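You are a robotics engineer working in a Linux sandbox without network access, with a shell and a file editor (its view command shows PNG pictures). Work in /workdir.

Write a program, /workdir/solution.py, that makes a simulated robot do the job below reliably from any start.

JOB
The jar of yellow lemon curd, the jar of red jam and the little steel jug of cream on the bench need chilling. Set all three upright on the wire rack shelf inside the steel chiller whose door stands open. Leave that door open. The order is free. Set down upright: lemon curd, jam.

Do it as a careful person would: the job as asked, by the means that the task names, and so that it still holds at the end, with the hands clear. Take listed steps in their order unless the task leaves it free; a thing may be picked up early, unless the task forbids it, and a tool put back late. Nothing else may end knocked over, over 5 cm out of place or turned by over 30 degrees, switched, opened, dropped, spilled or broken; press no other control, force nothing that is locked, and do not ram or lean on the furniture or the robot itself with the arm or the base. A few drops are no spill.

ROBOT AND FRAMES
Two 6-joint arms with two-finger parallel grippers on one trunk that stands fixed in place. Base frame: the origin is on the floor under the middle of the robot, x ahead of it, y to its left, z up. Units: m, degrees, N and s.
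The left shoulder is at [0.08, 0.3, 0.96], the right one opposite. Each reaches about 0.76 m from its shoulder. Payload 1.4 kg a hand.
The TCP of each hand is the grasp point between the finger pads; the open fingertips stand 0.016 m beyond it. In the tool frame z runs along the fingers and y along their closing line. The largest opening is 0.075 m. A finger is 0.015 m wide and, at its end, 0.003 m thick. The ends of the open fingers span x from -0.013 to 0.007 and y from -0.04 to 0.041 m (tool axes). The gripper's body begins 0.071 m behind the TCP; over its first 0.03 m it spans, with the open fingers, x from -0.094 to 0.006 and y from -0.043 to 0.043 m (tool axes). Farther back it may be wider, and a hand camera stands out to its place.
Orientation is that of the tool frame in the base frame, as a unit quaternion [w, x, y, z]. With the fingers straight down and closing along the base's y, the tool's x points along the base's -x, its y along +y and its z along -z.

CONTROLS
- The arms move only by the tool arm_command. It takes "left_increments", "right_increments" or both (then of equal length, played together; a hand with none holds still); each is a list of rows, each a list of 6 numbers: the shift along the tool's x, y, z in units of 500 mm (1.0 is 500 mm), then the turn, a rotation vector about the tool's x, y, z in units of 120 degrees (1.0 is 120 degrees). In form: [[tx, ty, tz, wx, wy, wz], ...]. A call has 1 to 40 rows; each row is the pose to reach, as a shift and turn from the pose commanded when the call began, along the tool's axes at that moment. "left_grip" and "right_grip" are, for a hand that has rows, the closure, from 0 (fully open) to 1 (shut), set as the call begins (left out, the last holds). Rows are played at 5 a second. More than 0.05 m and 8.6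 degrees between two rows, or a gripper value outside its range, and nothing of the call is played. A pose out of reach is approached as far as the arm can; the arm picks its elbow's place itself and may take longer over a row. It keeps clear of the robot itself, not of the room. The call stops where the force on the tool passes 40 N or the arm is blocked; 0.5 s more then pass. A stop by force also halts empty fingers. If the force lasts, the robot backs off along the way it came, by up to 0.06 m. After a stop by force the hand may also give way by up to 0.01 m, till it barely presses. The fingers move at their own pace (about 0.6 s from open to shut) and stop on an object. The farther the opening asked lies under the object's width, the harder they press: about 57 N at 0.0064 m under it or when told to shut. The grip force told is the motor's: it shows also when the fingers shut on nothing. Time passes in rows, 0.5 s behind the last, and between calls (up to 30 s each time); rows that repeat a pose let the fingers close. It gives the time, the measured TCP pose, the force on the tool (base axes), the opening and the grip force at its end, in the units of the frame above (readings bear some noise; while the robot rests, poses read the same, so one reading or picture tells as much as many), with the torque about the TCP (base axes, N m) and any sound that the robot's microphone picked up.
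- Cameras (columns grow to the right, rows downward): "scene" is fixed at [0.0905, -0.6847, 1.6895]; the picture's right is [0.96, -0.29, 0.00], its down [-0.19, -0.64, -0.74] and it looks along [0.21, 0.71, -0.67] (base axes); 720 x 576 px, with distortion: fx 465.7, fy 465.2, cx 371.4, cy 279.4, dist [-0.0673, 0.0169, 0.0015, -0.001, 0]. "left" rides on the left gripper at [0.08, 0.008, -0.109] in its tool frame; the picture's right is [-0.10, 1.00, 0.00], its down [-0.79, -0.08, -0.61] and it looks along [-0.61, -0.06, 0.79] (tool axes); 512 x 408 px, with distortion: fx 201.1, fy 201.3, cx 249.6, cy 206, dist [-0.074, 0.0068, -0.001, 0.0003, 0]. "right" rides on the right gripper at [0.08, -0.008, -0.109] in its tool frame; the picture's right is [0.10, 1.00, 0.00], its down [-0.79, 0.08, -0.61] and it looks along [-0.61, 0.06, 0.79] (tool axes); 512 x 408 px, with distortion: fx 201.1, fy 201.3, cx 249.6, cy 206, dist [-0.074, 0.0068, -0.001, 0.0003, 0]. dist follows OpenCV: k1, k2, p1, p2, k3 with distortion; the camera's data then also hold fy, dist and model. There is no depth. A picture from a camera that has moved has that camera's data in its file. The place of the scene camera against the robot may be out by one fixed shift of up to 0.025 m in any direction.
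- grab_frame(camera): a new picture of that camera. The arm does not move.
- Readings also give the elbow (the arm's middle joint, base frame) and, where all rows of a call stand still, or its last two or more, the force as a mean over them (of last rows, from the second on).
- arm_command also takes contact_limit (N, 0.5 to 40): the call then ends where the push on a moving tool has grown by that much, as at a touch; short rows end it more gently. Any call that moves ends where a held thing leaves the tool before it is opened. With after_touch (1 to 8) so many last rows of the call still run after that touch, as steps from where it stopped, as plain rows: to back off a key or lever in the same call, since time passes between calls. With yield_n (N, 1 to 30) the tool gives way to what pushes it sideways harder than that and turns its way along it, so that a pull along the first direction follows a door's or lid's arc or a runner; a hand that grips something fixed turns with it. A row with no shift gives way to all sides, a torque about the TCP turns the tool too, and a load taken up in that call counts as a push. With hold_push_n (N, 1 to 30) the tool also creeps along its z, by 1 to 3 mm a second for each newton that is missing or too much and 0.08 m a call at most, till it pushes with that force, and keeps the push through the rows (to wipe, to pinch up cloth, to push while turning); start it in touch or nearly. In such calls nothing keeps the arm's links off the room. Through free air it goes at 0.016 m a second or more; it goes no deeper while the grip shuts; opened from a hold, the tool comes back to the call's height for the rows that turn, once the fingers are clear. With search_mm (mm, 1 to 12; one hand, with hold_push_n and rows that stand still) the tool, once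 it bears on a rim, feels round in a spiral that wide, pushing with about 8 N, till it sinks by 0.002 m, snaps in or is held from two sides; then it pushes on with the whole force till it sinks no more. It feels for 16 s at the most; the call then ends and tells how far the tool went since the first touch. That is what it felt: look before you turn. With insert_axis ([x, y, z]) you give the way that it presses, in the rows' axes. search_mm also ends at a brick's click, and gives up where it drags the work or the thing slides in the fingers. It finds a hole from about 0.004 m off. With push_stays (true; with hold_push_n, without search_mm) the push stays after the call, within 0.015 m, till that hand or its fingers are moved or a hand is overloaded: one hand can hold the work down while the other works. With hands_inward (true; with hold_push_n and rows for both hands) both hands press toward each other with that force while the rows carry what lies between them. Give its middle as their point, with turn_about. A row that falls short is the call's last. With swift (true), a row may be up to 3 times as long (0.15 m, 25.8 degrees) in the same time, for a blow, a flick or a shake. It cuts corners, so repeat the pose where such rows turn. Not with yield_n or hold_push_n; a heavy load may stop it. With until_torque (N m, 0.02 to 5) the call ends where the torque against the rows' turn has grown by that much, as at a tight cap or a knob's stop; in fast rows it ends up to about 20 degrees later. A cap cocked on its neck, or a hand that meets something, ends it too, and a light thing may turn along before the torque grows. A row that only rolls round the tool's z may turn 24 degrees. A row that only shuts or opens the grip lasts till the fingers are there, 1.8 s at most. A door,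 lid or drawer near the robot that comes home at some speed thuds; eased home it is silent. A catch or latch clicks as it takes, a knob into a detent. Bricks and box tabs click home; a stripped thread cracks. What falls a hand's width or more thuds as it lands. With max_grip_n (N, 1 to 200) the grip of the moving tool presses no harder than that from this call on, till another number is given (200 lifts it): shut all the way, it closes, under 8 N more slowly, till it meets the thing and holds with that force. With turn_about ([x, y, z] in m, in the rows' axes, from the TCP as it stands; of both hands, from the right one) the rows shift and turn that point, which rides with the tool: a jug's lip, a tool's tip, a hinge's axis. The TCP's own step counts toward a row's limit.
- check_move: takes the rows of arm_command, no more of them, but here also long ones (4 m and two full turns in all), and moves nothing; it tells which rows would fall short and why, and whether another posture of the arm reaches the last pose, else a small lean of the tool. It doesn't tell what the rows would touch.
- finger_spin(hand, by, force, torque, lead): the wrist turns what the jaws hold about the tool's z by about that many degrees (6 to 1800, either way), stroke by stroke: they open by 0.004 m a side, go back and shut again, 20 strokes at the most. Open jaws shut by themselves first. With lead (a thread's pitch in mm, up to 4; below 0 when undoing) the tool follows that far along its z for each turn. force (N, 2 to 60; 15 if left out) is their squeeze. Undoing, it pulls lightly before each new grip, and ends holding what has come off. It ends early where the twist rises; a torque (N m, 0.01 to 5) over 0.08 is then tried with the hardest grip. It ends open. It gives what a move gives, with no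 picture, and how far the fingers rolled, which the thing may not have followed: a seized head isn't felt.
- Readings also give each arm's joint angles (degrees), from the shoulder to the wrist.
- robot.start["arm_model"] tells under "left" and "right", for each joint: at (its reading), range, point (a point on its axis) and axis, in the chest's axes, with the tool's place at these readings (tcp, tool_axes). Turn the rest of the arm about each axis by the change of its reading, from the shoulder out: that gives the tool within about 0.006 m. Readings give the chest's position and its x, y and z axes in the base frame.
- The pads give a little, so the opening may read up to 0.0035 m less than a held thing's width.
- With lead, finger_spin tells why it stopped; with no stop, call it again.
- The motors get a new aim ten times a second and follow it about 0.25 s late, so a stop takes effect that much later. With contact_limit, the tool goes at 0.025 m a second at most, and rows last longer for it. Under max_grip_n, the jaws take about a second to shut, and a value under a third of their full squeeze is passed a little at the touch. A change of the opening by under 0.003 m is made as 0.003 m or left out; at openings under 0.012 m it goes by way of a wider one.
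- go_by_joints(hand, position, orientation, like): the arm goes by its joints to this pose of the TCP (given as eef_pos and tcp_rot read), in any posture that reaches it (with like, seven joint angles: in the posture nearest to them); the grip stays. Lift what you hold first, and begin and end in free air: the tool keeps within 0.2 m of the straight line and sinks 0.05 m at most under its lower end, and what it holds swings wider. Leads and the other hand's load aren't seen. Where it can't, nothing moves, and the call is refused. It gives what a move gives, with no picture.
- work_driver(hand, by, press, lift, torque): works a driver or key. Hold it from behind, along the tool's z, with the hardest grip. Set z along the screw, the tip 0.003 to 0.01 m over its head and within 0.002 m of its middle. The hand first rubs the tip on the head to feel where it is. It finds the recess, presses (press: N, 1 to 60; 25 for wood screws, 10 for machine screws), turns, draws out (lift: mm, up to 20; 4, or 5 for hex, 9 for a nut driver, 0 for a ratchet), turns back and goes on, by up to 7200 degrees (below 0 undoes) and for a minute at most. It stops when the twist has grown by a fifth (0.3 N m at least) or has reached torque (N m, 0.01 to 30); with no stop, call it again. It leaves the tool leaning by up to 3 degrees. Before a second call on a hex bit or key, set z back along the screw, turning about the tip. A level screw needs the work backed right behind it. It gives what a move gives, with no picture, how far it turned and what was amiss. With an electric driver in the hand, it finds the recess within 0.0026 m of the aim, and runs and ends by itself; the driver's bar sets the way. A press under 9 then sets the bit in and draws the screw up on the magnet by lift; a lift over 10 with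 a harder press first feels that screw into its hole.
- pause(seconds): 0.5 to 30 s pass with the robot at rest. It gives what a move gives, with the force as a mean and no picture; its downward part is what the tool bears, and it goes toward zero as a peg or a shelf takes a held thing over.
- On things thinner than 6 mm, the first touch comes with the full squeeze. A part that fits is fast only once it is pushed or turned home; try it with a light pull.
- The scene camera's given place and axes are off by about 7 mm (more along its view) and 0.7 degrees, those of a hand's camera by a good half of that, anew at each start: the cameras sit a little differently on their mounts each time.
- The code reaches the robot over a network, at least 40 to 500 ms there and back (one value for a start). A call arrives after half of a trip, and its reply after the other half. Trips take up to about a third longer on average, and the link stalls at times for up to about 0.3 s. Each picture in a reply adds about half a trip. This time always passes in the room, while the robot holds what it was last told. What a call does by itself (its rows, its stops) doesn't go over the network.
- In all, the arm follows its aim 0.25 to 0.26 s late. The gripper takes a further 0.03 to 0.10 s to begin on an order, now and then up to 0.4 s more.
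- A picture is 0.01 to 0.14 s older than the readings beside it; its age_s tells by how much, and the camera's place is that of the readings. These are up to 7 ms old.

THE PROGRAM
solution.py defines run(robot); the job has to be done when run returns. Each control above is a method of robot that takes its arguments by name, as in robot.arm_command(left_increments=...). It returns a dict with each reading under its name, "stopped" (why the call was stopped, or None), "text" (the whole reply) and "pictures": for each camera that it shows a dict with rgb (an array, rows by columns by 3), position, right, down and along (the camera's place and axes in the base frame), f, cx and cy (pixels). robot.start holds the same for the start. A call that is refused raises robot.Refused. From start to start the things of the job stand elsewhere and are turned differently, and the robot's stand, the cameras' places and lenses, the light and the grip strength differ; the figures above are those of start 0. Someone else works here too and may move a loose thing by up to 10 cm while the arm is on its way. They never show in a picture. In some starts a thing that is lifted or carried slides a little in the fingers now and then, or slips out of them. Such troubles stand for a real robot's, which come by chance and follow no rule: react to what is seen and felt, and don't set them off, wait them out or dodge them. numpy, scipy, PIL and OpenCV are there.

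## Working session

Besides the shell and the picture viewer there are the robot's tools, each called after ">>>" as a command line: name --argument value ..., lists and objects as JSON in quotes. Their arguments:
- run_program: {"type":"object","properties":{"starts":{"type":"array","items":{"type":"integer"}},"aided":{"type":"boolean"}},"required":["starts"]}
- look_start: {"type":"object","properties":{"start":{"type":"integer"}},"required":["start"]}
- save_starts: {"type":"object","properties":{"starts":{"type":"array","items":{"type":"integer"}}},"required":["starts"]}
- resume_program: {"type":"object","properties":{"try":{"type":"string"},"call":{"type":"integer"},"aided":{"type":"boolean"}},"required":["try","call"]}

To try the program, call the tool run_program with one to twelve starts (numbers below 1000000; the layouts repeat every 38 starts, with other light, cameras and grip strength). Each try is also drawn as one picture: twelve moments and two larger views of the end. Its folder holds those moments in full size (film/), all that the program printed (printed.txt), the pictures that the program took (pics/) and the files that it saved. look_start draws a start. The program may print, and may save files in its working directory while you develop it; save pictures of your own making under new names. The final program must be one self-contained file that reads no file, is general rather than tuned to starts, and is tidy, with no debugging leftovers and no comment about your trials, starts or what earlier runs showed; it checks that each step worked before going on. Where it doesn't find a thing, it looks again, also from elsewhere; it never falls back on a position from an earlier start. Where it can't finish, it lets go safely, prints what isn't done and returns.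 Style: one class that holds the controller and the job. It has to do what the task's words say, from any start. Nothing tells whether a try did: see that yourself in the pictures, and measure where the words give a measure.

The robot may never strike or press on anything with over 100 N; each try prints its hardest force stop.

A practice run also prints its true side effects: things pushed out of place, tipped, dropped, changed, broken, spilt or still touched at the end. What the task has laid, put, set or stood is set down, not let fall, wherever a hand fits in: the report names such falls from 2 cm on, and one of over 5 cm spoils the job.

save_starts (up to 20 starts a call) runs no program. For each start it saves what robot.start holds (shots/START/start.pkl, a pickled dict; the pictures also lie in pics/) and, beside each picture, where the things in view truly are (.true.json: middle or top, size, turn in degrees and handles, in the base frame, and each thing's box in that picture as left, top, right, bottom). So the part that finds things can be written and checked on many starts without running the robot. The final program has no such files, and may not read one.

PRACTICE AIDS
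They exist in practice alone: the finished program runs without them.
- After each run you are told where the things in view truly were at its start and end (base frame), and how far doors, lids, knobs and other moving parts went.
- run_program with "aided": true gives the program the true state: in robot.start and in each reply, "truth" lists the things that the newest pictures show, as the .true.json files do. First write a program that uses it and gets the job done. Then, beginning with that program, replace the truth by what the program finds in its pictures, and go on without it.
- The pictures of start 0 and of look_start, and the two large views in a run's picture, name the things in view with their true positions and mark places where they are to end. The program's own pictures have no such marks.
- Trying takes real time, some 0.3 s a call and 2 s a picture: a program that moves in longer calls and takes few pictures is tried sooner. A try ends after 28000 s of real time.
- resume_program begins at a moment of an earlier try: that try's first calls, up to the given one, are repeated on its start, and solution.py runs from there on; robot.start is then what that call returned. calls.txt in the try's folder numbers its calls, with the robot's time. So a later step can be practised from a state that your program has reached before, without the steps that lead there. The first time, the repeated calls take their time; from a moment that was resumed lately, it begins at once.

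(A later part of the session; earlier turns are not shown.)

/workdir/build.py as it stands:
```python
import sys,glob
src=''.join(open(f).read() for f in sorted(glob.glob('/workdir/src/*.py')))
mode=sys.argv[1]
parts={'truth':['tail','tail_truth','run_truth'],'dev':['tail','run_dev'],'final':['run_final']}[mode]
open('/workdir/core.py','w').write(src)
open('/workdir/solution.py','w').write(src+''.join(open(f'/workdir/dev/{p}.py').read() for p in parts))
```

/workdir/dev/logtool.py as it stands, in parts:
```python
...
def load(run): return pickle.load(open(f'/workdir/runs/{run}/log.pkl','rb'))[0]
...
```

View /workdir/runs/065_start1026/film.png

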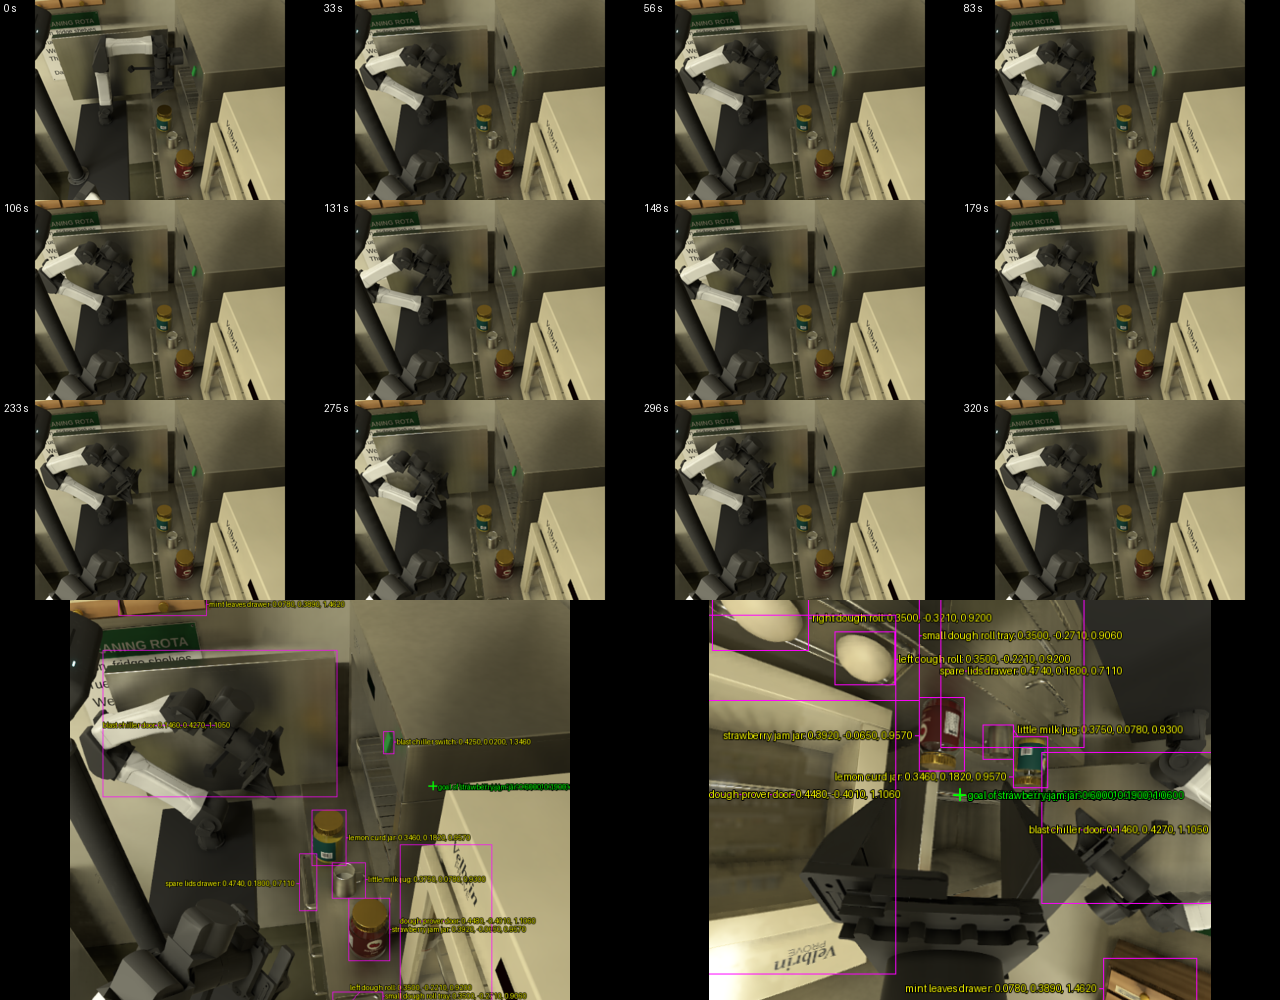

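View /workdir/runs/065_start1034/film.png

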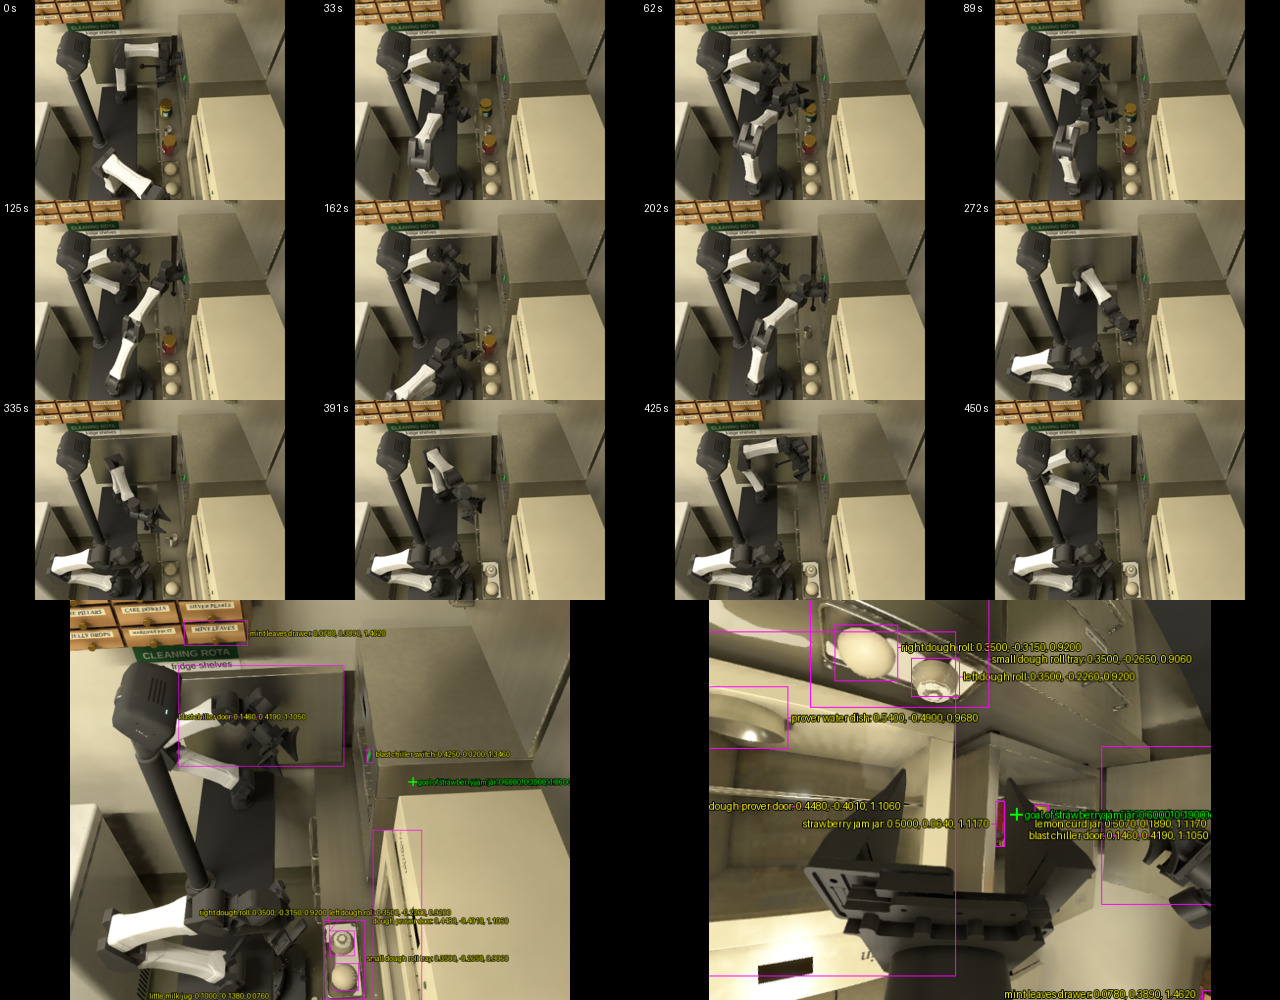

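```bash
cd /workdir; cut -c1-200 runs/065_start1026/printed.txt | head -50; head -60 runs/065_start1026/calls.txt | cut -c1-220; ls runs/065_start1026 runs/065_start1026/pics | head -60
```

```text
Trouble: the left arm was stopped in row 2 (left hand): the force on the tool passed its limit at 40 N (the readings are from after the stop); the commanded pose is now the measured one.
Trouble: the left arm was stopped in row 3 (left hand): the arm was blocked (forearm on something outside); the commanded pose is now the measured one.
Trouble: the left arm was stopped in row 3 (left hand): the arm was blocked (forearm on something outside); the commanded pose is now the measured one.
Trouble: the left arm was stopped in row 2 (left hand): the arm was blocked (forearm on something outside); the commanded pose is now the measured one.
Trouble: the left arm was stopped in row 2 (left hand): the force on the tool passed its limit at 40 N (the readings are from after the stop); the commanded pose is now the measured one.
Trouble: the left arm was stopped in row 4 (left hand): the arm was blocked (forearm on something outside); the commanded pose is now the measured one.
Trouble: the left arm was stopped in row 4 (left hand): the force on the tool passed its limit at 40 N (the readings are from after the stop); the commanded pose is now the measured one.
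Trouble: the left arm was stopped in row 3 (left hand): the arm was blocked (forearm on something outside); the commanded pose is now the measured one.
Trouble: the left arm was stopped in row 3 (left hand): the arm was blocked (forearm on something outside); the commanded pose is now the measured one.
Trouble: the left arm was stopped in row 4 (left hand): the arm was blocked (forearm on something outside); the commanded pose is now the measured one.
Trouble: the left arm was stopped in row 3 (left hand): the arm was blocked (forearm on something outside); the commanded pose is now the measured one.
Trouble: the left arm was stopped in row 4 (left hand): the force on the tool passed its limit at 40 N (the readings are from after the stop); the commanded pose is now the measured one.
Trouble: the left arm was stopped in row 4 (left hand): the force on the tool passed its limit at 40 N (the readings are from after the stop); the commanded pose is now the measured one.
Trouble: the left arm was stopped in row 4 (left hand): the force on the tool passed its limit at 40 N (the readings are from after the stop); the commanded pose is now the measured one.
Trouble: the left arm was stopped in row 3 (left hand): the force on the tool passed its limit at 40 N (the readings are from after the stop); the commanded pose is now the measured one.
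Trouble: the left arm was stopped in row 4 (left hand): the force on the tool passed its limit at 40 N (the readings are from after the stop); the commanded pose is now the measured one.
Trouble: the left arm was stopped in row 4 (left hand): the arm was blocked (forearm on something outside); the commanded pose is now the measured one.
Trouble: the left arm was stopped in row 2 (left hand): the arm was blocked (forearm on something outside); the commanded pose is now the measured one.
Trouble: the left arm was stopped in row 4 (left hand): the force on the tool passed its limit at 40 N (the readings are from after the stop); the commanded pose is now the measured one.
Trouble: the left arm was stopped in row 4 (left hand): the arm was blocked (forearm on something outside); the commanded pose is now the measured one.
Trouble: the left arm was stopped in row 4 (left hand): the arm was blocked (forearm on something outside); the commanded pose is now the measured one.
Trouble: the left arm was stopped in row 4 (left hand): the arm was blocked (forearm on something outside); the commanded pose is now the measured one.
Trouble: the left arm was stopped in row 4 (left hand): the arm was blocked (forearm on something outside); the commanded pose is now the measured one.
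Trouble: the left arm was stopped in row 3 (left hand): the arm was blocked (forearm on something outside); the commanded pose is now the measured one.
Trouble: the left arm was stopped in row 3 (left hand): the arm was blocked (forearm on something outside); the commanded pose is now the measured one.
Trouble: the left arm was stopped in row 3 (left hand): the arm was blocked (forearm on something outside); the commanded pose is now the measured one.
Trouble: the left arm was stopped in row 3 (left hand): the arm was blocked (forearm on something outside); the commanded pose is now the measured one.
Trouble: the left arm was stopped in row 3 (left hand): the arm was blocked (forearm on something outside); the commanded pose is now the measured one.
Trouble: the left arm was stopped in row 3 (left hand): the arm was blocked (forearm on something outside); the commanded pose is now the measured one.
Trouble: the left arm was stopped in row 2 (left hand): the arm was blocked (forearm on something outside); the commanded pose is now the measured one.
Trouble: the left arm was stopped in row 3 (left hand): the arm was blocked (forearm on something outside); the commanded pose is now the measured one.
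Trouble: the left arm was stopped in row 4 (left hand): the arm was blocked (forearm on something outside); the commanded pose is now the measured one.
Trouble: the left arm was stopped in row 3 (left hand): the arm was blocked (forearm on something outside); the commanded pose is now the measured one.
Trouble: the left arm was stopped in row 3 (left hand): the arm was blocked (forearm on something outside); the commanded pose is now the measured one.
Trouble: the left arm was stopped in row 2 (left hand): the force on the tool passed its limit at 40 N (the readings are from after the stop); the commanded pose is now the measured one.
Trouble: the left arm was stopped in row 2 (left hand): the force on the tool passed its limit at 40 N (the readings are from after the stop); the commanded pose is now the measured one.
Not done: the lemon curd has not been seen to stand on the rack.
Not done: the jam has not been seen to stand on the rack.
Not done: the jug has not been seen to stand on the rack.
1 2.5 s arm_command
2 3.7 s arm_command
3 4.9 s arm_command
4 5.9 s arm_command
5 7.8 s arm_command
6 9.2 s arm_command
7 10.0 s arm_command
8 11.0 s arm_command
9 12.3 s arm_command
10 13.4 s arm_command
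11 14.6 s arm_command
12 15.8 s arm_command
13 17.7 s arm_command
14 19.1 s arm_command
15 20.4 s arm_command
16 21.9 s arm_command
17 23.3 s arm_command
18 24.8 s arm_command
19 25.9 s arm_command
20 26.0 s grab_frame
21 26.5 s grab_frame
22 26.8 s grab_frame
23 30.9 s arm_command
24 32.5 s arm_command
25 33.3 s arm_command
26 34.4 s arm_command
27 34.5 s grab_frame
28 34.9 s grab_frame
29 35.4 s grab_frame
30 39.1 s arm_command
31 40.7 s arm_command
32 41.5 s arm_command
33 42.6 s arm_command
34 42.7 s grab_frame
35 43.3 s grab_frame
36 43.9 s grab_frame
37 47.9 s arm_command
38 49.4 s arm_command
39 50.2 s arm_command
40 51.5 s arm_command
41 53.1 s arm_command
42 53.9 s arm_command
43 55.0 s arm_command
44 55.0 s grab_frame
45 55.4 s grab_frame
46 55.9 s grab_frame
47 60.0 s arm_command
48 60.9 s arm_command
49 62.4 s arm_command
50 63.5 s arm_command
51 64.6 s arm_command
52 64.7 s grab_frame
53 65.1 s grab_frame
54 65.6 s grab_frame
55 69.8 s arm_command
56 71.3 s arm_command
57 72.1 s arm_command
58 73.2 s arm_command
59 73.3 s grab_frame
60 73.8 s grab_frame
runs/065_start1026:
calls.txt
film
film.png
pics
printed.txt
solution.py

runs/065_start1026/pics:
000_left.json
000_left.png
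000_right.json
000_right.png
000_scene.json
000_scene.png
024_left.json
024_left.png
025_right.json
025_right.png
026_scene.json
026_scene.png
032_left.json
032_left.png
033_right.json
033_right.png
034_scene.json
034_scene.png
040_left.json
040_left.png
041_right.json
041_right.png
042_scene.json
042_scene.png
052_left.json
052_left.png
053_right.json
053_right.png
054_scene.json
054_scene.png
061_left.json
061_left.png
062_right.json
062_right.png
063_scene.json
063_scene.png
069_left.json
069_left.png
070_right.json
070_right.png
071_scene.json
071_scene.png
077_left.json
077_left.png
078_right.json
078_right.png
079_scene.json
079_scene.png
085_left.json
085_left.png
086_right.json
```

```bash
cd /workdir && python build.py dev && cat dev/tail.py | head -120
```

```text
import pickle, time, traceback
TRUE = {'lemon curd': 'lemon curd jar', 'jam': 'strawberry jam jar', 'jug': 'little milk jug'}
def mm(v): return '(' + ' '.join(f'{x * 1e3:.0f}' for x in np.ravel(v)) + ')'


class Dev(ChillerJob):
    def setup(self):
        self.log = []; self.T = {}; self.calls = []; self.lines = []; self.now = {}
        self.note(self.robot.start); self.frame()
    def frame(self):
        d = self.T.get('blast chiller door')
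        if d and not hasattr(self, 'tyaw'):
            pv = np.array(d['pivot']); v = pv[:2] - np.array(d['centre'][:2])
            self.tyaw = round(np.degrees(np.arctan2(v[1], v[0]) - np.arctan2(.017, .247)) / 5) * 5
            self.torigin = (pv + turn('z', self.tyaw) @ [0.037, -0.246, 0]) * [1, 1, 0]
    def say(self, *a, loud=False):
        line = f"{self.state['time_s']:.0f} " + ' '.join(str(x) for x in a); self.lines.append(line)
        if loud: print(line)
    def note(self, r):
        now = {t['name']: t for t in r.get('truth') or []}
        for n, t in now.items():
            old = self.T.get(n)
            if old and 'centre' in t and not (self.held and TRUE[self.held.name] == n):
                d = np.subtract(t['centre'], old['centre'])
                if np.abs(d).max() > 0.004 and not (t['centre'][2] > 1.06 > old['centre'][2]) and not (n in TRUE.values() and old['centre'][2] > 1.06):
                    self.say('MOVED', n[:18], mm(d @ turn('z', getattr(self, 'tyaw', 0))), 'tilt', t.get('tilt'), self.stage(), loud=True)
        self.T.update(now); self.frame(); return now
    def truth(self, name, T=None):
        t = (T or self.T).get(TRUE[name])
        if t is None or not hasattr(self, 'tyaw'): return None
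        c = np.array(t['centre']); c[2] -= SHAPES[name].height / 2
        if name == 'jug': c -= 0.0095 * np.array([np.cos(np.radians(t['yaw'])), np.sin(np.radians(t['yaw'])), 0])
        return (c - self.torigin) @ turn('z', self.tyaw), t['yaw'] - self.tyaw, t['tilt']
    def picture(self, camera):
        r = self.robot.grab_frame(camera=camera); self.now = self.note(r); self.last = r['pictures'][camera]
        return self.last
    def record(self, camera, view):
        p = {k: v for k, v in self.last.items() if k != 'rgb'}; p['png'] = cv2.imencode('.png', self.last['rgb'])[1]
        self.log.append(dict(camera=camera, picture=p, position=view.position, axes=view.axes, fitted=view.fitted, free=np.packbits(view.free), stage=self.stage(),
            poses={h: self.pose(h) for h in SIDE}, opening={h: self.opening(h) for h in SIDE}, bias=dict(self.bias), room=(self.axes, self.origin), held=self.held and self.held.name, mount=self.mount,
            grip=self.held and self.held.grip, truth={n: self.truth(n) for n in TRUE}, fresh=[n for n in TRUE if TRUE[n] in self.now], belief={t.name: (t.foot, t.handle) for t in self.things}, time=self.state['time_s']))
    def stage(self):
        return (['end'] + [f.name for f in traceback.extract_stack() if f.name in ('survey', 'pick', 'approach', 'put', 'work', 'recover', 'shift', 'set_down', 'draw_out', 'withdraw', 'park', 'step_clear')])[-1]
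    def look(self, hand, *a, **k):
        before = self.bias[hand]
        view = super().look(hand, *a, **k); self.record(hand, view)
        self.say(f'#{len(self.log) - 1} look', self.stage(), hand, view.fitted, mm(self.bias[hand][0] - before[0]), Rotation.from_matrix(before[1].T @ self.bias[hand][1]).as_rotvec(degrees=True).round(1), loud=not view.fitted)
        return view
    def look_from_above(self):
        view = super().look_from_above(); self.record('scene', view); return view
    def compare(self, thing, what, limit):
        t = self.truth(thing.name)
        if thing.foot is None: return self.say(what, thing.name, 'LOST', loud=True)
        if t is None: return self.say(what, thing.name, thing.foot.round(3))
        e = thing.foot - t[0]; h = (thing.handle - t[1] + 180) % 360 - 180 if thing.shape is JUG and not thing.on_rack else 0
        self.say(what, thing.name, mm(e), f'handle {h:.0f}' if h else '', f'tilt {t[2]}' if t[2] else '', loud=TRUE[thing.name] in self.now and (np.abs(e).max() > limit or abs(h) > 25 and what == 'close'))
    def survey(self, *a):
        super().survey(*a)
        for thing in self.things: self.compare(thing, 'survey', 0.02)
    def look_closely(self, hand, thing):
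        ok = super().look_closely(hand, thing); self.compare(thing, 'close', 0.008); return ok
    def measure_sag(self, hand):
        sag = super().measure_sag(hand); t = self.truth(self.held.name)
        self.say('sag', self.held.name, mm(sag), t and (mm(foot_under(self.hold, self.pose(hand)) - t[0]), t[2]), loud=abs(sag) > 0.006); return sag
    def set_fingers(self, hand, opening):
        super().set_fingers(hand, opening); self.say('grip', opening, self.opening(hand), self.pose(hand).round(3))
    def plan(self, first=None):
        m = super().plan(first)
        self.say(f"PLAN {m.thing.name} {m.hand[0]} {m.risk:.2f} {'DRAW' if m.hold is m.thing.shape.draw else ''}{mm(m.grip[:2])} h{m.grip[3]:.0f} p{m.grip[4]:.0f} " + ('' if m.target is None else f"-> {'rack' if m.target[2] > RACK else 'RELAY'} {mm(m.target[1])} h{m.target[3]:.0f}"), loud=bool(first) and (m.risk > 0.4 or m.target[2] < RACK)); return m
    def route(self, hand, goal, wary=False):
        r = super().route(hand, goal, wary)
        g = self.gaps(hand, subdivide([self.pose(hand), *r], 0.01), self.obstacles(self.held), self.held).min(0)
        self.say('route', self.stage(), hand, mm(g), np.array(r).round(2).tolist()); return r
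    def send(self, hand, poses, lead):
        try:
            super().send(hand, poses, lead)
        finally:
            self.calls.append((self.state['time_s'], hand, self.stage(), poses[-1], self.pose(hand), lead[0], self.opening(hand), self.state[hand + '_contact_force'], self.held and self.held.name))
            self.slip_pose = poses[-1]
            extra = [l for l in self.state['text'].split('\n') if 'out of reach' in l or l.startswith('heard')]
            if extra or self.state['stopped']: self.say('TEXT', self.stage(), (self.state['stopped'] or '')[15:60], mm(poses[-1][:3]), [l[:12] + l[l.find('('):][:60] for l in extra], loud=True)
```

>>> run_program --starts '[1026,1034]' --aided true

```text
start 1026: the program ran to its end; ended at 126 s after 102 calls; force stops 7, the hardest at 40 N; side effects: chiller door is still touched; picture: runs/066_start1026/film.png
truly, at the start (base frame, m): little milk jug middle [0.375, 0.078, 0.93], turned -4.0 degrees; lemon curd jar middle [0.346, 0.182, 0.957], turned -105.0 degrees; strawberry jam jar middle [0.392, -0.065, 0.957], turned 8.0 degrees; right dough roll middle [0.35, -0.321, 0.92], turned 90.0 degrees; blast chiller door middle [0.146, 0.419, 1.105], turned to 90.0 degrees (shut 0.0, open 100.0); dough prover door middle [0.448, -0.401, 1.106], turned to 0.0 degrees (shut 0.0, open 100.0); small dough roll tray middle [0.35, -0.271, 0.906], turned -90.0 degrees; left dough roll middle [0.35, -0.221, 0.92], turned 90.0 degrees; prover water dish middle [0.54, -0.49, 0.968], turned 90.0 degrees; water jug middle [0.386, -0.747, 0.965], turned -130.0 degrees; spare lids drawer middle [0.474, 0.18, 0.711], slid to 0.0 (shut 0.0, open 0.42); blast chiller switch middle [0.425,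 0.02, 1.346], turned to 0.0 degrees (shut 0.0, open 24.0)
truly, at the end (base frame, m): little milk jug middle [0.375, 0.078, 0.93], turned -4.0 degrees; blast chiller shelf top [0.6, 0.19, 1.06], turned 90.0 degrees; lemon curd jar middle [0.346, 0.182, 0.957], turned -105.0 degrees; strawberry jam jar middle [0.392, -0.065, 0.957], turned 8.0 degrees; blast chiller door middle [0.146, 0.427, 1.105], turned to 91.9 degrees (shut 0.0, open 100.0); left dough roll middle [0.35, -0.221, 0.92], turned 90.0 degrees; small dough roll tray middle [0.35, -0.271, 0.906], turned -90.0 degrees; right dough roll middle [0.35, -0.321, 0.92], turned 90.0 degrees; dough prover door middle [0.448, -0.401, 1.106], turned to 0.0 degrees (shut 0.0, open 100.0); blast chiller switch middle [0.425, 0.02, 1.346], turned to 0.0 degrees (shut 0.0, open 24.0); spare lids drawer middle [0.474, 0.18, 0.711], slid to 0.0 (shut 0.0, open 0.42); mint leaves drawer middle [0.078, 0.389, 1.462], slid to 0.0 (shut 0.0, open 0.115)
truly, parts that move: blast chiller door turns from 0 (shut) to 100 (open) degrees: 90 at the start, 90 to 91.9 on the way, 91.9 at the end; dough prover door turns from 0 (shut) to 100 (open) degrees: 0 at the start, 0 to 0 on the way, 0 at the end; spare lids drawer slides from 0 (shut) to 420 (open) mm: 0 at the start, 0 to 0 on the way, 0 at the end; blast chiller switch turns from 0 (shut) to 24 (open) degrees: 0 at the start, 0 to 0 on the way, 0 at the end; mint leaves drawer slides from 0 (shut) to 115 (open) mm: 0 at the start, 0 to 0 on the way, 0 at the end
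83 survey jam LOST
83 survey jug LOST
87 TEXT work 3 (left hand): the arm was blocked (forearm o (-163 -239 1073) []
Trouble: the left arm was stopped in row 3 (left hand): the arm was blocked (forearm on something outside); the commanded pose is now the measured one.
91 #21 look survey left False (0 0 0) [0. 0. 0.]
91 #22 look survey right False (0 0 0) [0. 0. 0.]
91 survey lemon curd (39 -226 1)  
91 survey jam LOST
91 survey jug LOST
95 TEXT work 3 (left hand): the force on the tool passed i (-163 -239 1073) []
Trouble: the left arm was stopped in row 3 (left hand): the force on the tool passed its limit at 40 N (the readings are from after the stop); the commanded pose is now the measured one.
98 #24 look survey left False (0 0 0) [0. 0. 0.]
98 #25 look survey right False (0 0 0) [0. 0. 0.]
98 survey lemon curd (39 -224 1)  
98 survey jam LOST
98 survey jug LOST
103 TEXT work 4 (left hand): the arm was blocked (forearm o (-163 -239 1073) []
Trouble: the left arm was stopped in row 4 (left hand): the arm was blocked (forearm on something outside); the commanded pose is now the measured one.
106 #27 look survey left False (0 0 0) [0. 0. 0.]
106 #28 look survey right False (0 0 0) [0. 0. 0.]
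106 survey lemon curd (39 -225 1)  
106 survey jam LOST
106 survey jug LOST
111 TEXT work 3 (left hand): the arm was blocked (forearm o (-163 -239 1073) []
Trouble: the left arm was stopped in row 3 (left hand): the arm was blocked (forearm on something outside); the commanded pose is now the measured one.
114 TEXT step_clear 1 (left hand): the arm was blocked (forearm o (-177 -223 1078) []
Trouble: the left arm was stopped in row 1 (left hand): the arm was blocked (forearm on something outside); the commanded pose is now the measured one.
118 TEXT step_clear 2 (left hand): the force on the tool passed i (-180 -214 1061) []
Trouble: the left arm was stopped in row 2 (left hand): the force on the tool passed its limit at 40 N (the readings are from after the stop); the commanded pose is now the measured one.
121 TEXT step_clear 2 (left hand): the force on the tool passed i (-160 -214 1065) []
Trouble: the left arm was stopped in row 2 (left hand): the force on the tool passed its limit at 40 N (the readings are from after the stop); the commanded pose is now the measured one.
Not done: the lemon curd has not been seen to stand on the rack.
Not done: the jam has not been seen to stand on the rack.
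Not done: the jug has not been seen to stand on the rack.
126 END cpu 39

start 1034: the program ran to its end; ended at 418 s after 343 calls; force stops 0; side effects: little jug tipped; spilled 39 ml or g; little jug was dropped, not set down; something was spilt; picture: runs/066_start1034/film.png
truly, at the start (base frame, m): little milk jug middle [0.346, 0.01, 0.93], turned 103.0 degrees; lemon curd jar middle [0.346, 0.146, 0.957], turned 83.0 degrees; strawberry jam jar middle [0.35, -0.099, 0.957], turned -151.0 degrees; blast chiller door middle [0.146, 0.419, 1.105], turned to 90.0 degrees (shut 0.0, open 100.0); right dough roll middle [0.35, -0.315, 0.92], turned 90.0 degrees; dough prover door middle [0.448, -0.401, 1.106], turned to 0.0 degrees (shut 0.0, open 100.0); small dough roll tray middle [0.35, -0.265, 0.906], turned -90.0 degrees; left dough roll middle [0.35, -0.215, 0.92], turned 90.0 degrees; water jug middle [0.386, -0.747, 0.965], turned -130.0 degrees; spare lids drawer middle [0.474, 0.18, 0.711], slid to 0.0 (shut 0.0, open 0.42); blast chiller switch middle [0.425, 0.02, 1.346], turned to 0.0 degrees (shut 0.0, open 24.0)
truly, at the end (base frame, m): little milk jug middle [0.209, 0.217, 0.02], turned 110.0 degrees; lemon curd jar middle [0.502, 0.063, 1.117], turned 54.0 degrees; strawberry jam jar middle [0.504, 0.191, 1.117], turned -158.0 degrees; blast chiller door middle [0.146, 0.419, 1.105], turned to 90.0 degrees (shut 0.0, open 100.0); left dough roll middle [0.35, -0.215, 0.92], turned 90.0 degrees; right dough roll middle [0.35, -0.315, 0.92], turned 90.0 degrees; small dough roll tray middle [0.35, -0.265, 0.906], turned -90.0 degrees; dough prover door middle [0.448, -0.401, 1.106], turned to 0.0 degrees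 (shut 0.0, open 100.0); blast chiller switch middle [0.425, 0.02, 1.346], turned to 0.0 degrees (shut 0.0, open 24.0); prover water dish middle [0.54, -0.49, 0.968], turned 90.0 degrees; mint leaves drawer middle [0.078, 0.389, 1.462], slid to 0.0 (shut 0.0, open 0.115)
truly, parts that move: blast chiller door turns from 0 (shut) to 100 (open) degrees: 90 at the start, 90 to 90 on the way, 90 at the end; dough prover door turns from 0 (shut) to 100 (open) degrees: 0 at the start, 0 to 0 on the way, 0 at the end; spare lids drawer slides from 0 (shut) to 420 (open) mm: 0 at the start, 0 to 0 on the way, 0 at the end; blast chiller switch turns from 0 (shut) to 24 (open) degrees: 0 at the start, 0 to 0 on the way, 0 at the end; mint leaves drawer slides from 0 (shut) to 115 (open) mm: 0 at the start, 0 to 0 on the way, 0 at the end; silver pearls drawer slides from 0 (shut) to 115 (open) mm: 0 at the start, 0 to 0 on the way, 0 at the end; choc hearts drawer slides from 0 (shut) to 115 (open) mm: 0 at the start, 0 to 0 on the way, 0 at the end
189 PLAN jug l 0.33 (-82 -185) h-72 p45 -> RELAY (-239) h-12
216 TEXT pick 3 (left hand): the held thing left the tool;  (-83 -187 964) []
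Trouble: the jug slipped out of the fingers.
232 PLAN jug l 0.33 (-79 -183) h-72 p45 -> RELAY (-239) h-12
285 MOVED little milk jug (2 3 -30) tilt 0 survey
336 TEXT put 4 (left hand): the held thing left the tool;  (-67 104 1098) ['heard: thudd']
Trouble: the jug slipped out of the fingers.
340 MOVED little milk jug (-154 263 -910) tilt 95 survey
340 survey jug LOST
357 survey jug LOST
372 survey jug LOST
381 survey jug LOST
392 survey jug LOST
407 survey jug LOST
417 survey jug LOST
Not done: the jug has not been seen to stand on the rack.
417 END cpu 104
```

```bash
cd /workdir && python build.py final && head -30 runs/066_start1026/log.txt | cut -c1-250; python - <<'E'
import pickle,numpy as np
np.set_printoptions(suppress=True,precision=3)
log,calls=pickle.load(open('runs/066_start1026/log.pkl','rb'))
print(log[0]['room'])
E
```

```text
6 route park left (34 109 64 40) [[-0.17, -0.14, 1.07, 6.12, 59.07, -1.01], [-0.18, -0.15, 1.08, 0.63, 53.01, -0.67], [-0.19, -0.18, 1.07, -2.06, 45.79, -0.34], [-0.17, -0.21, 1.08, -5.57, 38.0, 0.0]]
14 route park right (27 30 64 30) [[-0.1, -0.9, 1.07, -6.55, 40.24, -0.57], [-0.11, -0.79, 1.09, 0.76, 43.05, -0.38], [-0.08, -0.66, 1.12, 2.43, 22.52, -0.19], [-0.13, -0.65, 1.08, 46.51, 38.0, 0.0]]
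25 MOVED blast chiller door (0 8 0) tilt None survey
25 #0 look survey left False (0 0 0) [0. 0. 0.]
25 #1 look survey right False (0 0 0) [0. 0. 0.]
25 survey lemon curd (39 -225 1)  
25 survey jam LOST
25 survey jug LOST
25 route work left (76 163 67 79) [[-0.17, -0.21, 1.08, -5.63, 39.73, 0.12], [-0.17, -0.22, 1.08, -5.61, 41.49, 0.08], [-0.16, -0.23, 1.07, -5.59, 43.24, 0.04], [-0.16, -0.24, 1.07, -5.57, 45.0, 0.0]]
30 TEXT work 3 (left hand): the force on the tool passed i (-163 -239 1073) []
32 grip 0.075 0.0751 [-0.168 -0.196  1.08   0.43  38.105  0.006]
34 #3 look survey left False (0 0 0) [0. 0. 0.]
34 #4 look survey right False (0 0 0) [0. 0. 0.]
34 survey lemon curd (39 -226 1)  
34 survey jam LOST
34 survey jug LOST
34 route work left (76 154 54 80) [[-0.17, -0.21, 1.07, -2.88, 39.47, -0.13], [-0.17, -0.22, 1.07, -3.78, 41.31, -0.09], [-0.16, -0.23, 1.07, -4.68, 43.16, -0.04], [-0.16, -0.24, 1.07, -5.57, 45.0, 0.0]]
39 TEXT work 4 (left hand): the force on the tool passed i (-163 -239 1073) []
41 grip 0.075 0.0751 [-0.171 -0.193  1.076  2.186 38.015 -0.585]
43 #6 look survey left False (0 0 0) [0. 0. 0.]
43 #7 look survey right False (0 0 0) [0. 0. 0.]
43 survey lemon curd (39 -224 1)  
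43 survey jam LOST
43 survey jug LOST
43 route work left (76 156 59 79) [[-0.17, -0.21, 1.07, 0.22, 40.91, -0.59], [-0.17, -0.22, 1.07, -1.71, 42.27, -0.39], [-0.17, -0.23, 1.07, -3.64, 43.64, -0.2], [-0.16, -0.24, 1.07, -5.57, 45.0, 0.0]]
48 TEXT work 2 (left hand): the arm was blocked (forearm o (-163 -239 1073) []
49 grip 0.075 0.0751 [-0.178 -0.192  1.066  3.43  40.382 -0.541]
51 TEXT step_clear 2 (left hand): the arm was blocked (forearm o (-174 -209 1068) []
53 grip 0.075 0.0751 [-0.174 -0.182  1.07   9.165 39.176 -0.414]
55 #9 look survey left False (0 0 0) [0. 0. 0.]
(array([[ 0.987,  0.163,  0.   ],
       [-0.163,  0.987, -0.   ],
       [-0.   ,  0.   ,  1.   ]]), array([ 0.433,  0.432, -0.   ]))
```

View /workdir/runs/065_start1026/pics/000_scene.png

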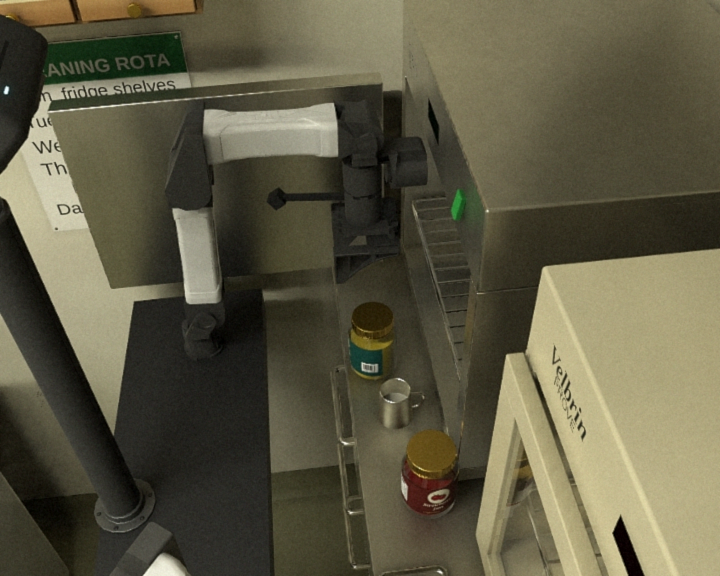

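```bash
cd /workdir && cat src/b_vision.py; sed -n 110,210p src/a_geometry.py
```

```text
# Fitting a camera to the known edges of the furniture.

STEP, BRIGHT, DARK = 0, 1, 2
SOLIDS = np.array([
    [[0.002, -0.248, 0.922], [0.44, -0.222, 1.398]], [[0.002, 0.222, 0.922], [0.44, 0.248, 1.398]],
    [[0.002, -0.248, 1.292], [0.44, 0.248, 1.398]], [[0.002, -0.248, 0.922], [0.44, 0.248, 0.948]],
    [[0.012, -0.826, 0.922], [0.5, -0.337, 1.29]], [[0.033, -0.827, 0.922], [0.5, -0.333, 1.397]],
    [[-0.53, 0.217, 0.923], [-0.038, 0.244, 1.286]], [[-0.128, -2.0, 0.0], [0.6, 0.3, 0.897]]])
SWITCHES = {"green": np.array([-0.005, -0.17, 1.346]), "red": np.array([0.025, -0.75, 1.346])}


def line_points(start, end, count, kind=STEP):
    """Rows [point, direction, kind] along a straight edge."""
    start, way = np.array(start, float), np.subtract(end, start)
    return [(*(start + (i + 0.5) / count * way), *(way / np.linalg.norm(way)), kind) for i in range(count)]


def furniture_edges():
    rows = []

    def line(start, end, weight, kind=STEP):
        count = max(2, round(np.linalg.norm(np.subtract(end, start)) * weight / 0.016))
        rows.extend(line_points(start, end, count, kind))

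    fronts = [(0.0, -0.25, 0.25, 0.921, 1.40, 1), (0.0, -0.22, 0.22, 0.95, 1.291, 1),  # chiller and its opening
              (-0.002, -0.034, 0.034, 1.3325, 1.3575, 3), (0.028, -0.614, -0.546, 1.3325, 1.3575, 3),  # displays
              (0.03, -0.83, -0.33, 1.293, 1.40, 1),  # prover: panel, door and window
              (0.01, -0.828, -0.332, 0.922, 1.288, 1), (0.01, -0.78, -0.38, 0.96, 1.25, 1)]
    for x, right, left, low, high, weight in fronts:
        corners = [(x, right, low), (x, left, low), (x, left, high), (x, right, high)]
        for start, end in zip(corners, corners[1:] + corners[:1]):
            line(start, end, weight)
    for x, y in ((0.0, -0.25), (0.0, 0.25), (0.03, -0.33)):  # tops of the cabinets
        line((x, y, 1.40), (x + 0.44, y, 1.40), 0.5)
    for z in (0.922, 1.288):  # open door
        line((-0.035, 0.212, z), (-0.533, 0.212, z), 0.3)
    line((BENCH_EDGE, 0.25, BENCH), (BENCH_EDGE, -1.0, BENCH), 0.7)
    line((0.014, -0.215, 1.0565), (0.014, 0.215, 1.0565), 1, BRIGHT)  # front wire of the rack
    for radius, count in ((0.0745, 24), (0.0495, 16), (0.0245, 8)):  # fan guard
        for angle in np.arange(count) * 2 * np.pi / count:
            cos, sin = np.cos(angle), np.sin(angle)
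            rows.append((0.398, radius * cos, 1.18 + radius * sin, 0, -sin, cos, DARK))
    return np.array(rows)


def finger_edges():
    """Edges of the open fingers in the tool frame."""
    lines = [((0.006, 0.0396, 0.015), (0.006, 0.0439, -0.008), 8),
             ((0.006, 0.0445, -0.012), (0.006, 0.0569, -0.042), 10),
             ((-0.0128, 0.0375, 0.008), (-0.041, 0.0375, -0.035), 12)]
    return np.array([row for mirror in ([1, 1, 1], [1, -1, 1]) for start, end, count in lines
                     for row in line_points(np.multiply(start, mirror), np.multiply(end, mirror), count)])


EDGES, FINGER_EDGES = furniture_edges(), finger_edges()


def camera_pose(picture):
    left, _, right = np.linalg.svd(np.array([picture["right"], picture["down"], picture["along"]]).T)
    return np.array(picture["position"], float), left @ right


def make_view(picture, position, axes):
    shade = np.log(cv2.GaussianBlur(picture["rgb"].astype(np.float32), (0, 0), 0.7) + 14)
    return SimpleNamespace(
        shade=shade, grey=shade.mean(2), free=np.ones(shade.shape[:2], np.uint8), position=position, axes=axes,
        focal=np.array([picture["f"], picture["fy"]]), centre=np.array([picture["cx"], picture["cy"]]),
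        dist=np.array(picture["dist"], float))


def placed_at(view, position, axes):
    return SimpleNamespace(**{**vars(view), "position": position, "axes": axes})


def moved(view, change, pivot):
    """The view shifted by change[:3] and turned about the pivot by change[3:]."""
    spin = Rotation.from_rotvec(change[3:]).as_matrix()
    return placed_at(view, pivot + change[:3] + spin @ (view.position - pivot), spin @ view.axes)


def project(view, points):
    local = (points - view.position) @ view.axes
    depth = np.maximum(local[..., 2], 1e-3)
    x, y = local[..., 0] / depth, local[..., 1] / depth
    k1, k2, p1, p2, k3 = view.dist
    r2 = np.minimum(x * x + y * y, 5.0)
    gain = 1 + r2 * (k1 + r2 * (k2 + r2 * k3))
    bent = [x * gain + 2 * p1 * x * y + p2 * (r2 + 2 * x * x), y * gain + 2 * p2 * x * y + p1 * (r2 + 2 * y * y)]
    return np.stack(bent, -1) * view.focal + view.centre


def ray(view, pixel):
    matrix = np.array([[view.focal[0], 0, view.centre[0]], [0, view.focal[1], view.centre[1]], [0, 0, 1]])
    flat = cv2.undistortPoints(np.reshape(pixel, (1, 1, 2)).astype(float), matrix, view.dist)
    return view.axes @ np.r_[flat.ravel(), 1]


def lookup(image, pixels, order=0):
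    return map_coordinates(image, [pixels[..., 1], pixels[..., 0]], order=order)


def in_sight(view, points):
    """Which points lie in the picture, hidden neither by furniture nor by what is masked."""
    pixels = project(view, points)
    height, width = view.grey.shape
    seen = ((points - view.position) @ view.axes[:, 2] > 0.02) & (pixels.min(-1) > 3)
    seen &= (pixels[..., 0] < width - 4) & (pixels[..., 1] < height - 4) & (lookup(view.free, pixels) > 0)
    way = (view.position - points)[..., None, :] + 1e-9
    near, far = (SOLIDS[:, 0] - points[..., None, :]) / way, (SOLIDS[:, 1] - points[..., None, :]) / way
    enter, leave = np.minimum(near, far).max(-1), np.maximum(near, far).min(-1)
    return seen & ~((enter < leave) & (leave > 0) & (enter < 1)).any(-1)


def mask(view, corners, border=0):
    """Hides the hull of these points from all that reads the view."""
    corners = corners[(corners - view.position) @ view.axes[:, 2] > 0.02]
    if len(corners) > 2:
        hull = cv2.convexHull(np.clip(project(view, corners), -3000, 3000).round().astype(np.int32))
        view.free = cv2.fillConvexPoly(view.free.copy(), hull, 0)
        if border:
            cv2.polylines(view.free, [hull], True, 0, 2 * border)


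def mask_own_hand(view, tcp, axes, opening):
    half = opening / 2
    parts = [[(x, y, z) for x in (-0.094, 0.006) for y in (-0.045, 0.045) for z in (-0.063, -0.09)],
             [(x, y, z) for x in (-0.075, -0.012) for y in (-0.032, 0.032) for z in (-0.09, -0.15)]]
    for sign in (-1, 1):
        parts.append([(x, sign * y, z) for x in (-0.094, 0.006) for y in (half, half + 0.027) for z in (-0.046, -0.07)]
                     + [(x, sign * y, 0.016) for x in (-0.008, 0.006) for y in (half, half + 0.003)])
    for corners in parts:
        mask(view, tcp + np.array(corners) @ axes.T, 4)


def mask_balls(view, centres, radii):
    depths = (centres - view.position) @ view.axes[:, 2]
    for pixel, radius, depth in zip(project(view, centres), radii, depths):
        if depth > radius and np.abs(pixel).max() < 2000:
            cv2.circle(view.free, pixel.round().astype(int).tolist(), int(view.focal[0] * radius / depth) + 2, 0, -1)


def edge_profiles(view, edges, reach):
    """For each edge point: its pixel, its normal, and the picture's edges along that normal by half pixels."""
    pixels = project(view, edges[:, :3])
    tangent = project(view, edges[:, :3] + 1e-3 * edges[:, 3:6]) - pixels
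    tangent /= np.linalg.norm(tangent, axis=1, keepdims=True) + 1e-9
    normal = tangent[:, ::-1] * [-1, 1]
    spots = pixels[:, None] + np.arange(-reach - 3, reach + 3.1, 0.5)[:, None] * normal[:, None]
    spots = np.clip(spots, 3, np.array(view.grey.shape[::-1]) - 4)
    strip = np.mean([lookup(view.grey, spots + slide * tangent[:, None], 1) for slide in (-2.4, -0.8, 0.8, 2.4)], 0)
    middle, before, after = strip[:, 6:-6], strip[:, 1:-11], strip[:, 11:-1]
    kind = edges[:, 6:7]
    answer = np.select([kind == BRIGHT, kind == DARK],
                       [middle - np.maximum(before, after), np.minimum(before, after) - middle],
                       np.abs(strip[:, 8:-4] - strip[:, 4:-8]))
    answer = np.maximum(answer - 0.02, 0) * lookup(view.free, spots[:, 6:-6])
    return pixels, normal, (answer >= maximum_filter1d(answer, 5, axis=1)) * answer / (answer + 0.06)


def widen(peaks, sigma):
    reach = int(5 * sigma) + 1
    padded = np.pad(peaks, ((0, 0), (reach, reach)))
    wide = np.zeros_like(peaks)
    for shift in range(2 * reach + 1):
        weight = np.exp(-0.5 * ((shift - reach) * 0.5 / sigma) ** 2)
        np.maximum(wide, padded[:, shift:shift + peaks.shape[1]] * weight, out=wide)
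    return wide


def register(view, pivot, spread, rng, edges=None):
    """The change of the view that lays the edges best on the picture, how well they match, and their number.

    The spread tells how far the view may be off. Without edges, those of the furniture in sight are used.
    """
    change = np.zeros(6)
    for reach, blurs, scale in ((40, (6, 4, 3, 2, 1.5), 1.0), (14, (2, 1.5, 1.2), 0.25), (6, (1.0, 0.8, 0.8), 0.08)):
        now, coarse = moved(view, change, pivot), scale == 1
        seen = EDGES[in_sight(now, EDGES[:, :3])] if edges is None else edges
        if len(seen) < 30:
            return np.zeros(6), 0.0, 0
        pixels, normal, peaks = edge_profiles(now, seen, reach)
        nudged = [project(moved(view, change + 1e-4 * unit, pivot), seen[:, :3]) for unit in np.eye(6)]
        slope = ((np.array(nudged) - pixels) * normal).sum(-1) / 1e-4
        tries = rng.normal(size=(4000 if coarse else 1000, 6)) * spread * scale
        tries[0] = 0
        for blur in blurs:
            wide = widen(peaks, blur)
            wide -= wide.mean(1, keepdims=True) * coarse
            index = np.clip(np.rint(2 * (tries @ slope + reach)).astype(int), 0, wide.shape[1] - 1)
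            score = wide[np.arange(len(seen)), index].sum(1) - (((change + tries) / spread) ** 2).sum(1)
            best = tries[np.argsort(-score)[:40 if coarse else 10]]
            firmness = np.diag((0.4 * spread) ** -2) + slope @ slope.T / len(seen) / (0.35 * blur) ** 2
            scatter = rng.normal(size=(len(best) * 50, 6)) @ np.linalg.cholesky(np.linalg.inv(firmness)).T
            tries = np.concatenate([best, np.repeat(best, 50, 0) + scatter])
        change = change + best[0]
    return change, score.max() / len(seen), len(seen)
    """The poses in which a hand holds a thing that stands at these feet."""
    return backed_off(make_poses(feet + hold.height * UP, heading, pitch), hold.short)


def foot_under(hold, poses):
    return backed_off(poses, -hold.short)[..., :3] - hold.height * UP


def path_length(steps):
    return np.maximum(np.linalg.norm(steps[..., :3], axis=-1), np.linalg.norm(steps[..., 3:], axis=-1) / 200)


def subdivide(nodes, step):
    """Poses at most a step apart along the nodes, without the first."""
    return np.concatenate([np.linspace(a, b, int(path_length(b - a) / step) + 2)[1:] for a, b in zip(nodes, nodes[1:])])


def hand_balls(hand, opening):
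    """Balls [x, y, z, radius] in the tool frame that cover the camera on its stalk, and the gripper."""
    side, half = 0.008 * SIDE[hand], opening / 2
    camera = [(x, side, -0.12, 0.01) for x in (0.015, 0.04, 0.062)] + [(0.089, side, -0.121, 0.02)]
    gripper = [(-0.0435, 0, z, 0.032) for z in (-0.105, -0.14, -0.175)]
    gripper += [(x, y, -0.079, 0.014) for x in (-0.008, -0.044, -0.08) for y in (-0.029, 0, 0.029)]
    for sign in (-1, 1):
        finger = [(-0.002, -0.002, 0.01, 0.006), (-0.003, -0.002, 0.002, 0.007), (-0.004, -0.001, -0.006, 0.008),
                  (-0.008, 0.003, -0.028, 0.012), (-0.034, 0.005, -0.036, 0.011)]
        gripper += [(x, sign * (half + y), z, radius) for x, y, z, radius in finger]
        gripper += [(x, sign * (half + 0.012), -0.057, 0.014) for x in (-0.008, -0.032, -0.056, -0.08)]
    return np.array(camera + gripper)


def load_balls(shape):
    """Balls that cover a held thing, about its foot."""
    ring = [(np.cos(angle), np.sin(angle)) for angle in np.arange(8) * np.pi / 4]
    top = (0, 0, max(shape.height - 0.03, 0.04), 0.04)
    return np.array([(0.025 * x, 0.025 * y, 0.015, 0.015) for x, y in ring] + [top])


def arm_posture(hand, position, axes):
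    """For tool poses in the base frame: how far the arm is from its limits, and balls that cover it."""
    fingers = axes[:, :, 2]
    wrist = position - 0.1666 * fingers - 0.0435 * axes[:, :, 0]
    foot = np.array([0.06, 0.3 * SIDE[hand], 0.96])
    swing = np.arctan2(wrist[:, 1] - foot[1], wrist[:, 0] - foot[0])
    out = np.stack([np.cos(swing), np.sin(swing), 0 * swing], 1)

    def along(angle):
        return np.sin(angle)[:, None] * out + np.cos(angle)[:, None] * UP

    slope = np.arctan2((fingers * out).sum(1), fingers[:, 2]) % (2 * np.pi)
    wag = np.arcsin(np.clip((fingers * np.cross(UP, out)).sum(1), -1, 1))
    wag_axis = along(slope + np.pi / 2)
    roll = np.arctan2((np.cross(wag_axis, axes[:, :, 0]) * fingers).sum(1), (wag_axis * axes[:, :, 0]).sum(1))
    shoulder, bend = foot + 0.02 * out, wrist - 0.0739 * along(slope)
    reach, rise = ((bend - shoulder) * out).sum(1), bend[:, 2] - shoulder[:, 2]
    span = np.hypot(reach, rise)
    fold = np.arccos(np.clip((span ** 2 - UPPER_ARM ** 2 - FOREARM ** 2) / (2 * UPPER_ARM * FOREARM), -1, 1))
    lift = np.arctan2(reach, rise) - np.arctan2(FOREARM * np.sin(fold), UPPER_ARM + FOREARM * np.cos(fold))
    fold = fold + np.radians(13.76)
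    joints = np.degrees(np.stack([swing, lift, fold, slope - lift - fold, wag, roll], 1))
    slack = 0.003 * np.minimum(joints - JOINT_LOW, JOINT_HIGH - joints).min(1)
    slack = np.minimum(slack, 1.5 * (UPPER_ARM + FOREARM - span))
    elbow = shoulder + UPPER_ARM * along(lift)
    knuckle = bend - 0.245 * along(lift + fold)
    centres = [shoulder + t * (elbow - shoulder) for t in (0.3, 0.55, 0.8, 1)]
    centres += [knuckle + t * (bend - knuckle) for t in (0, 0.25, 0.5, 0.75, 1)]
    centres += [wrist - 0.05 * wag_axis, wrist - 0.072 * wag_axis, (wrist + bend) / 2 - 0.04 * wag_axis]
    radii = np.array([0.042, 0.042, 0.047, 0.06, 0.06, 0.042, 0.042, 0.044, 0.046, 0.034, 0.034, 0.03])
    return slack, np.stack(centres, 1), radii


def box_distance(points, boxes):
    """Distance to the nearest box, negative inside it."""
    nearest = np.full(points.shape[:-1], np.inf, np.float32)
    x, y, z = np.moveaxis(points, -1, 0).astype(np.float32)
    for low, high in np.asarray(boxes, np.float32):
        gaps = np.array([np.maximum(a - along, along - b) for along, a, b in zip((x, y, z), low, high)])
        nearest = np.minimum(nearest, np.sqrt((np.maximum(gaps, 0) ** 2).sum(0)) + np.minimum(gaps.max(0), 0))
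    return nearest


def post_distance(points, posts):
    """Distance to the nearest upright cylinder [x, y, radius, top], negative inside it."""
    nearest = np.full(points.shape[:-1], np.inf)
    for x, y, radius, top in posts:
        beside, above = np.hypot(points[..., 0] - x, points[..., 1] - y) - radius, points[..., 2] - top
        outside = np.hypot(np.maximum(beside, 0), np.maximum(above, 0))
        nearest = np.minimum(nearest, outside + np.minimum(np.maximum(beside, above), 0))
    return nearest


def tightness(gaps, margin):
    return (np.maximum(1 - gaps / margin, 0) ** 2).sum(-1)


def handle_risk(hold, angle):
    """How much a handle at this angle from the hand's heading is in the way of the fingers."""
    angle = np.abs((angle + 180) % 360 - 180)
    return np.minimum(angle / hold.leeway[0], (180 - angle) / hold.leeway[1]) ** 6
```

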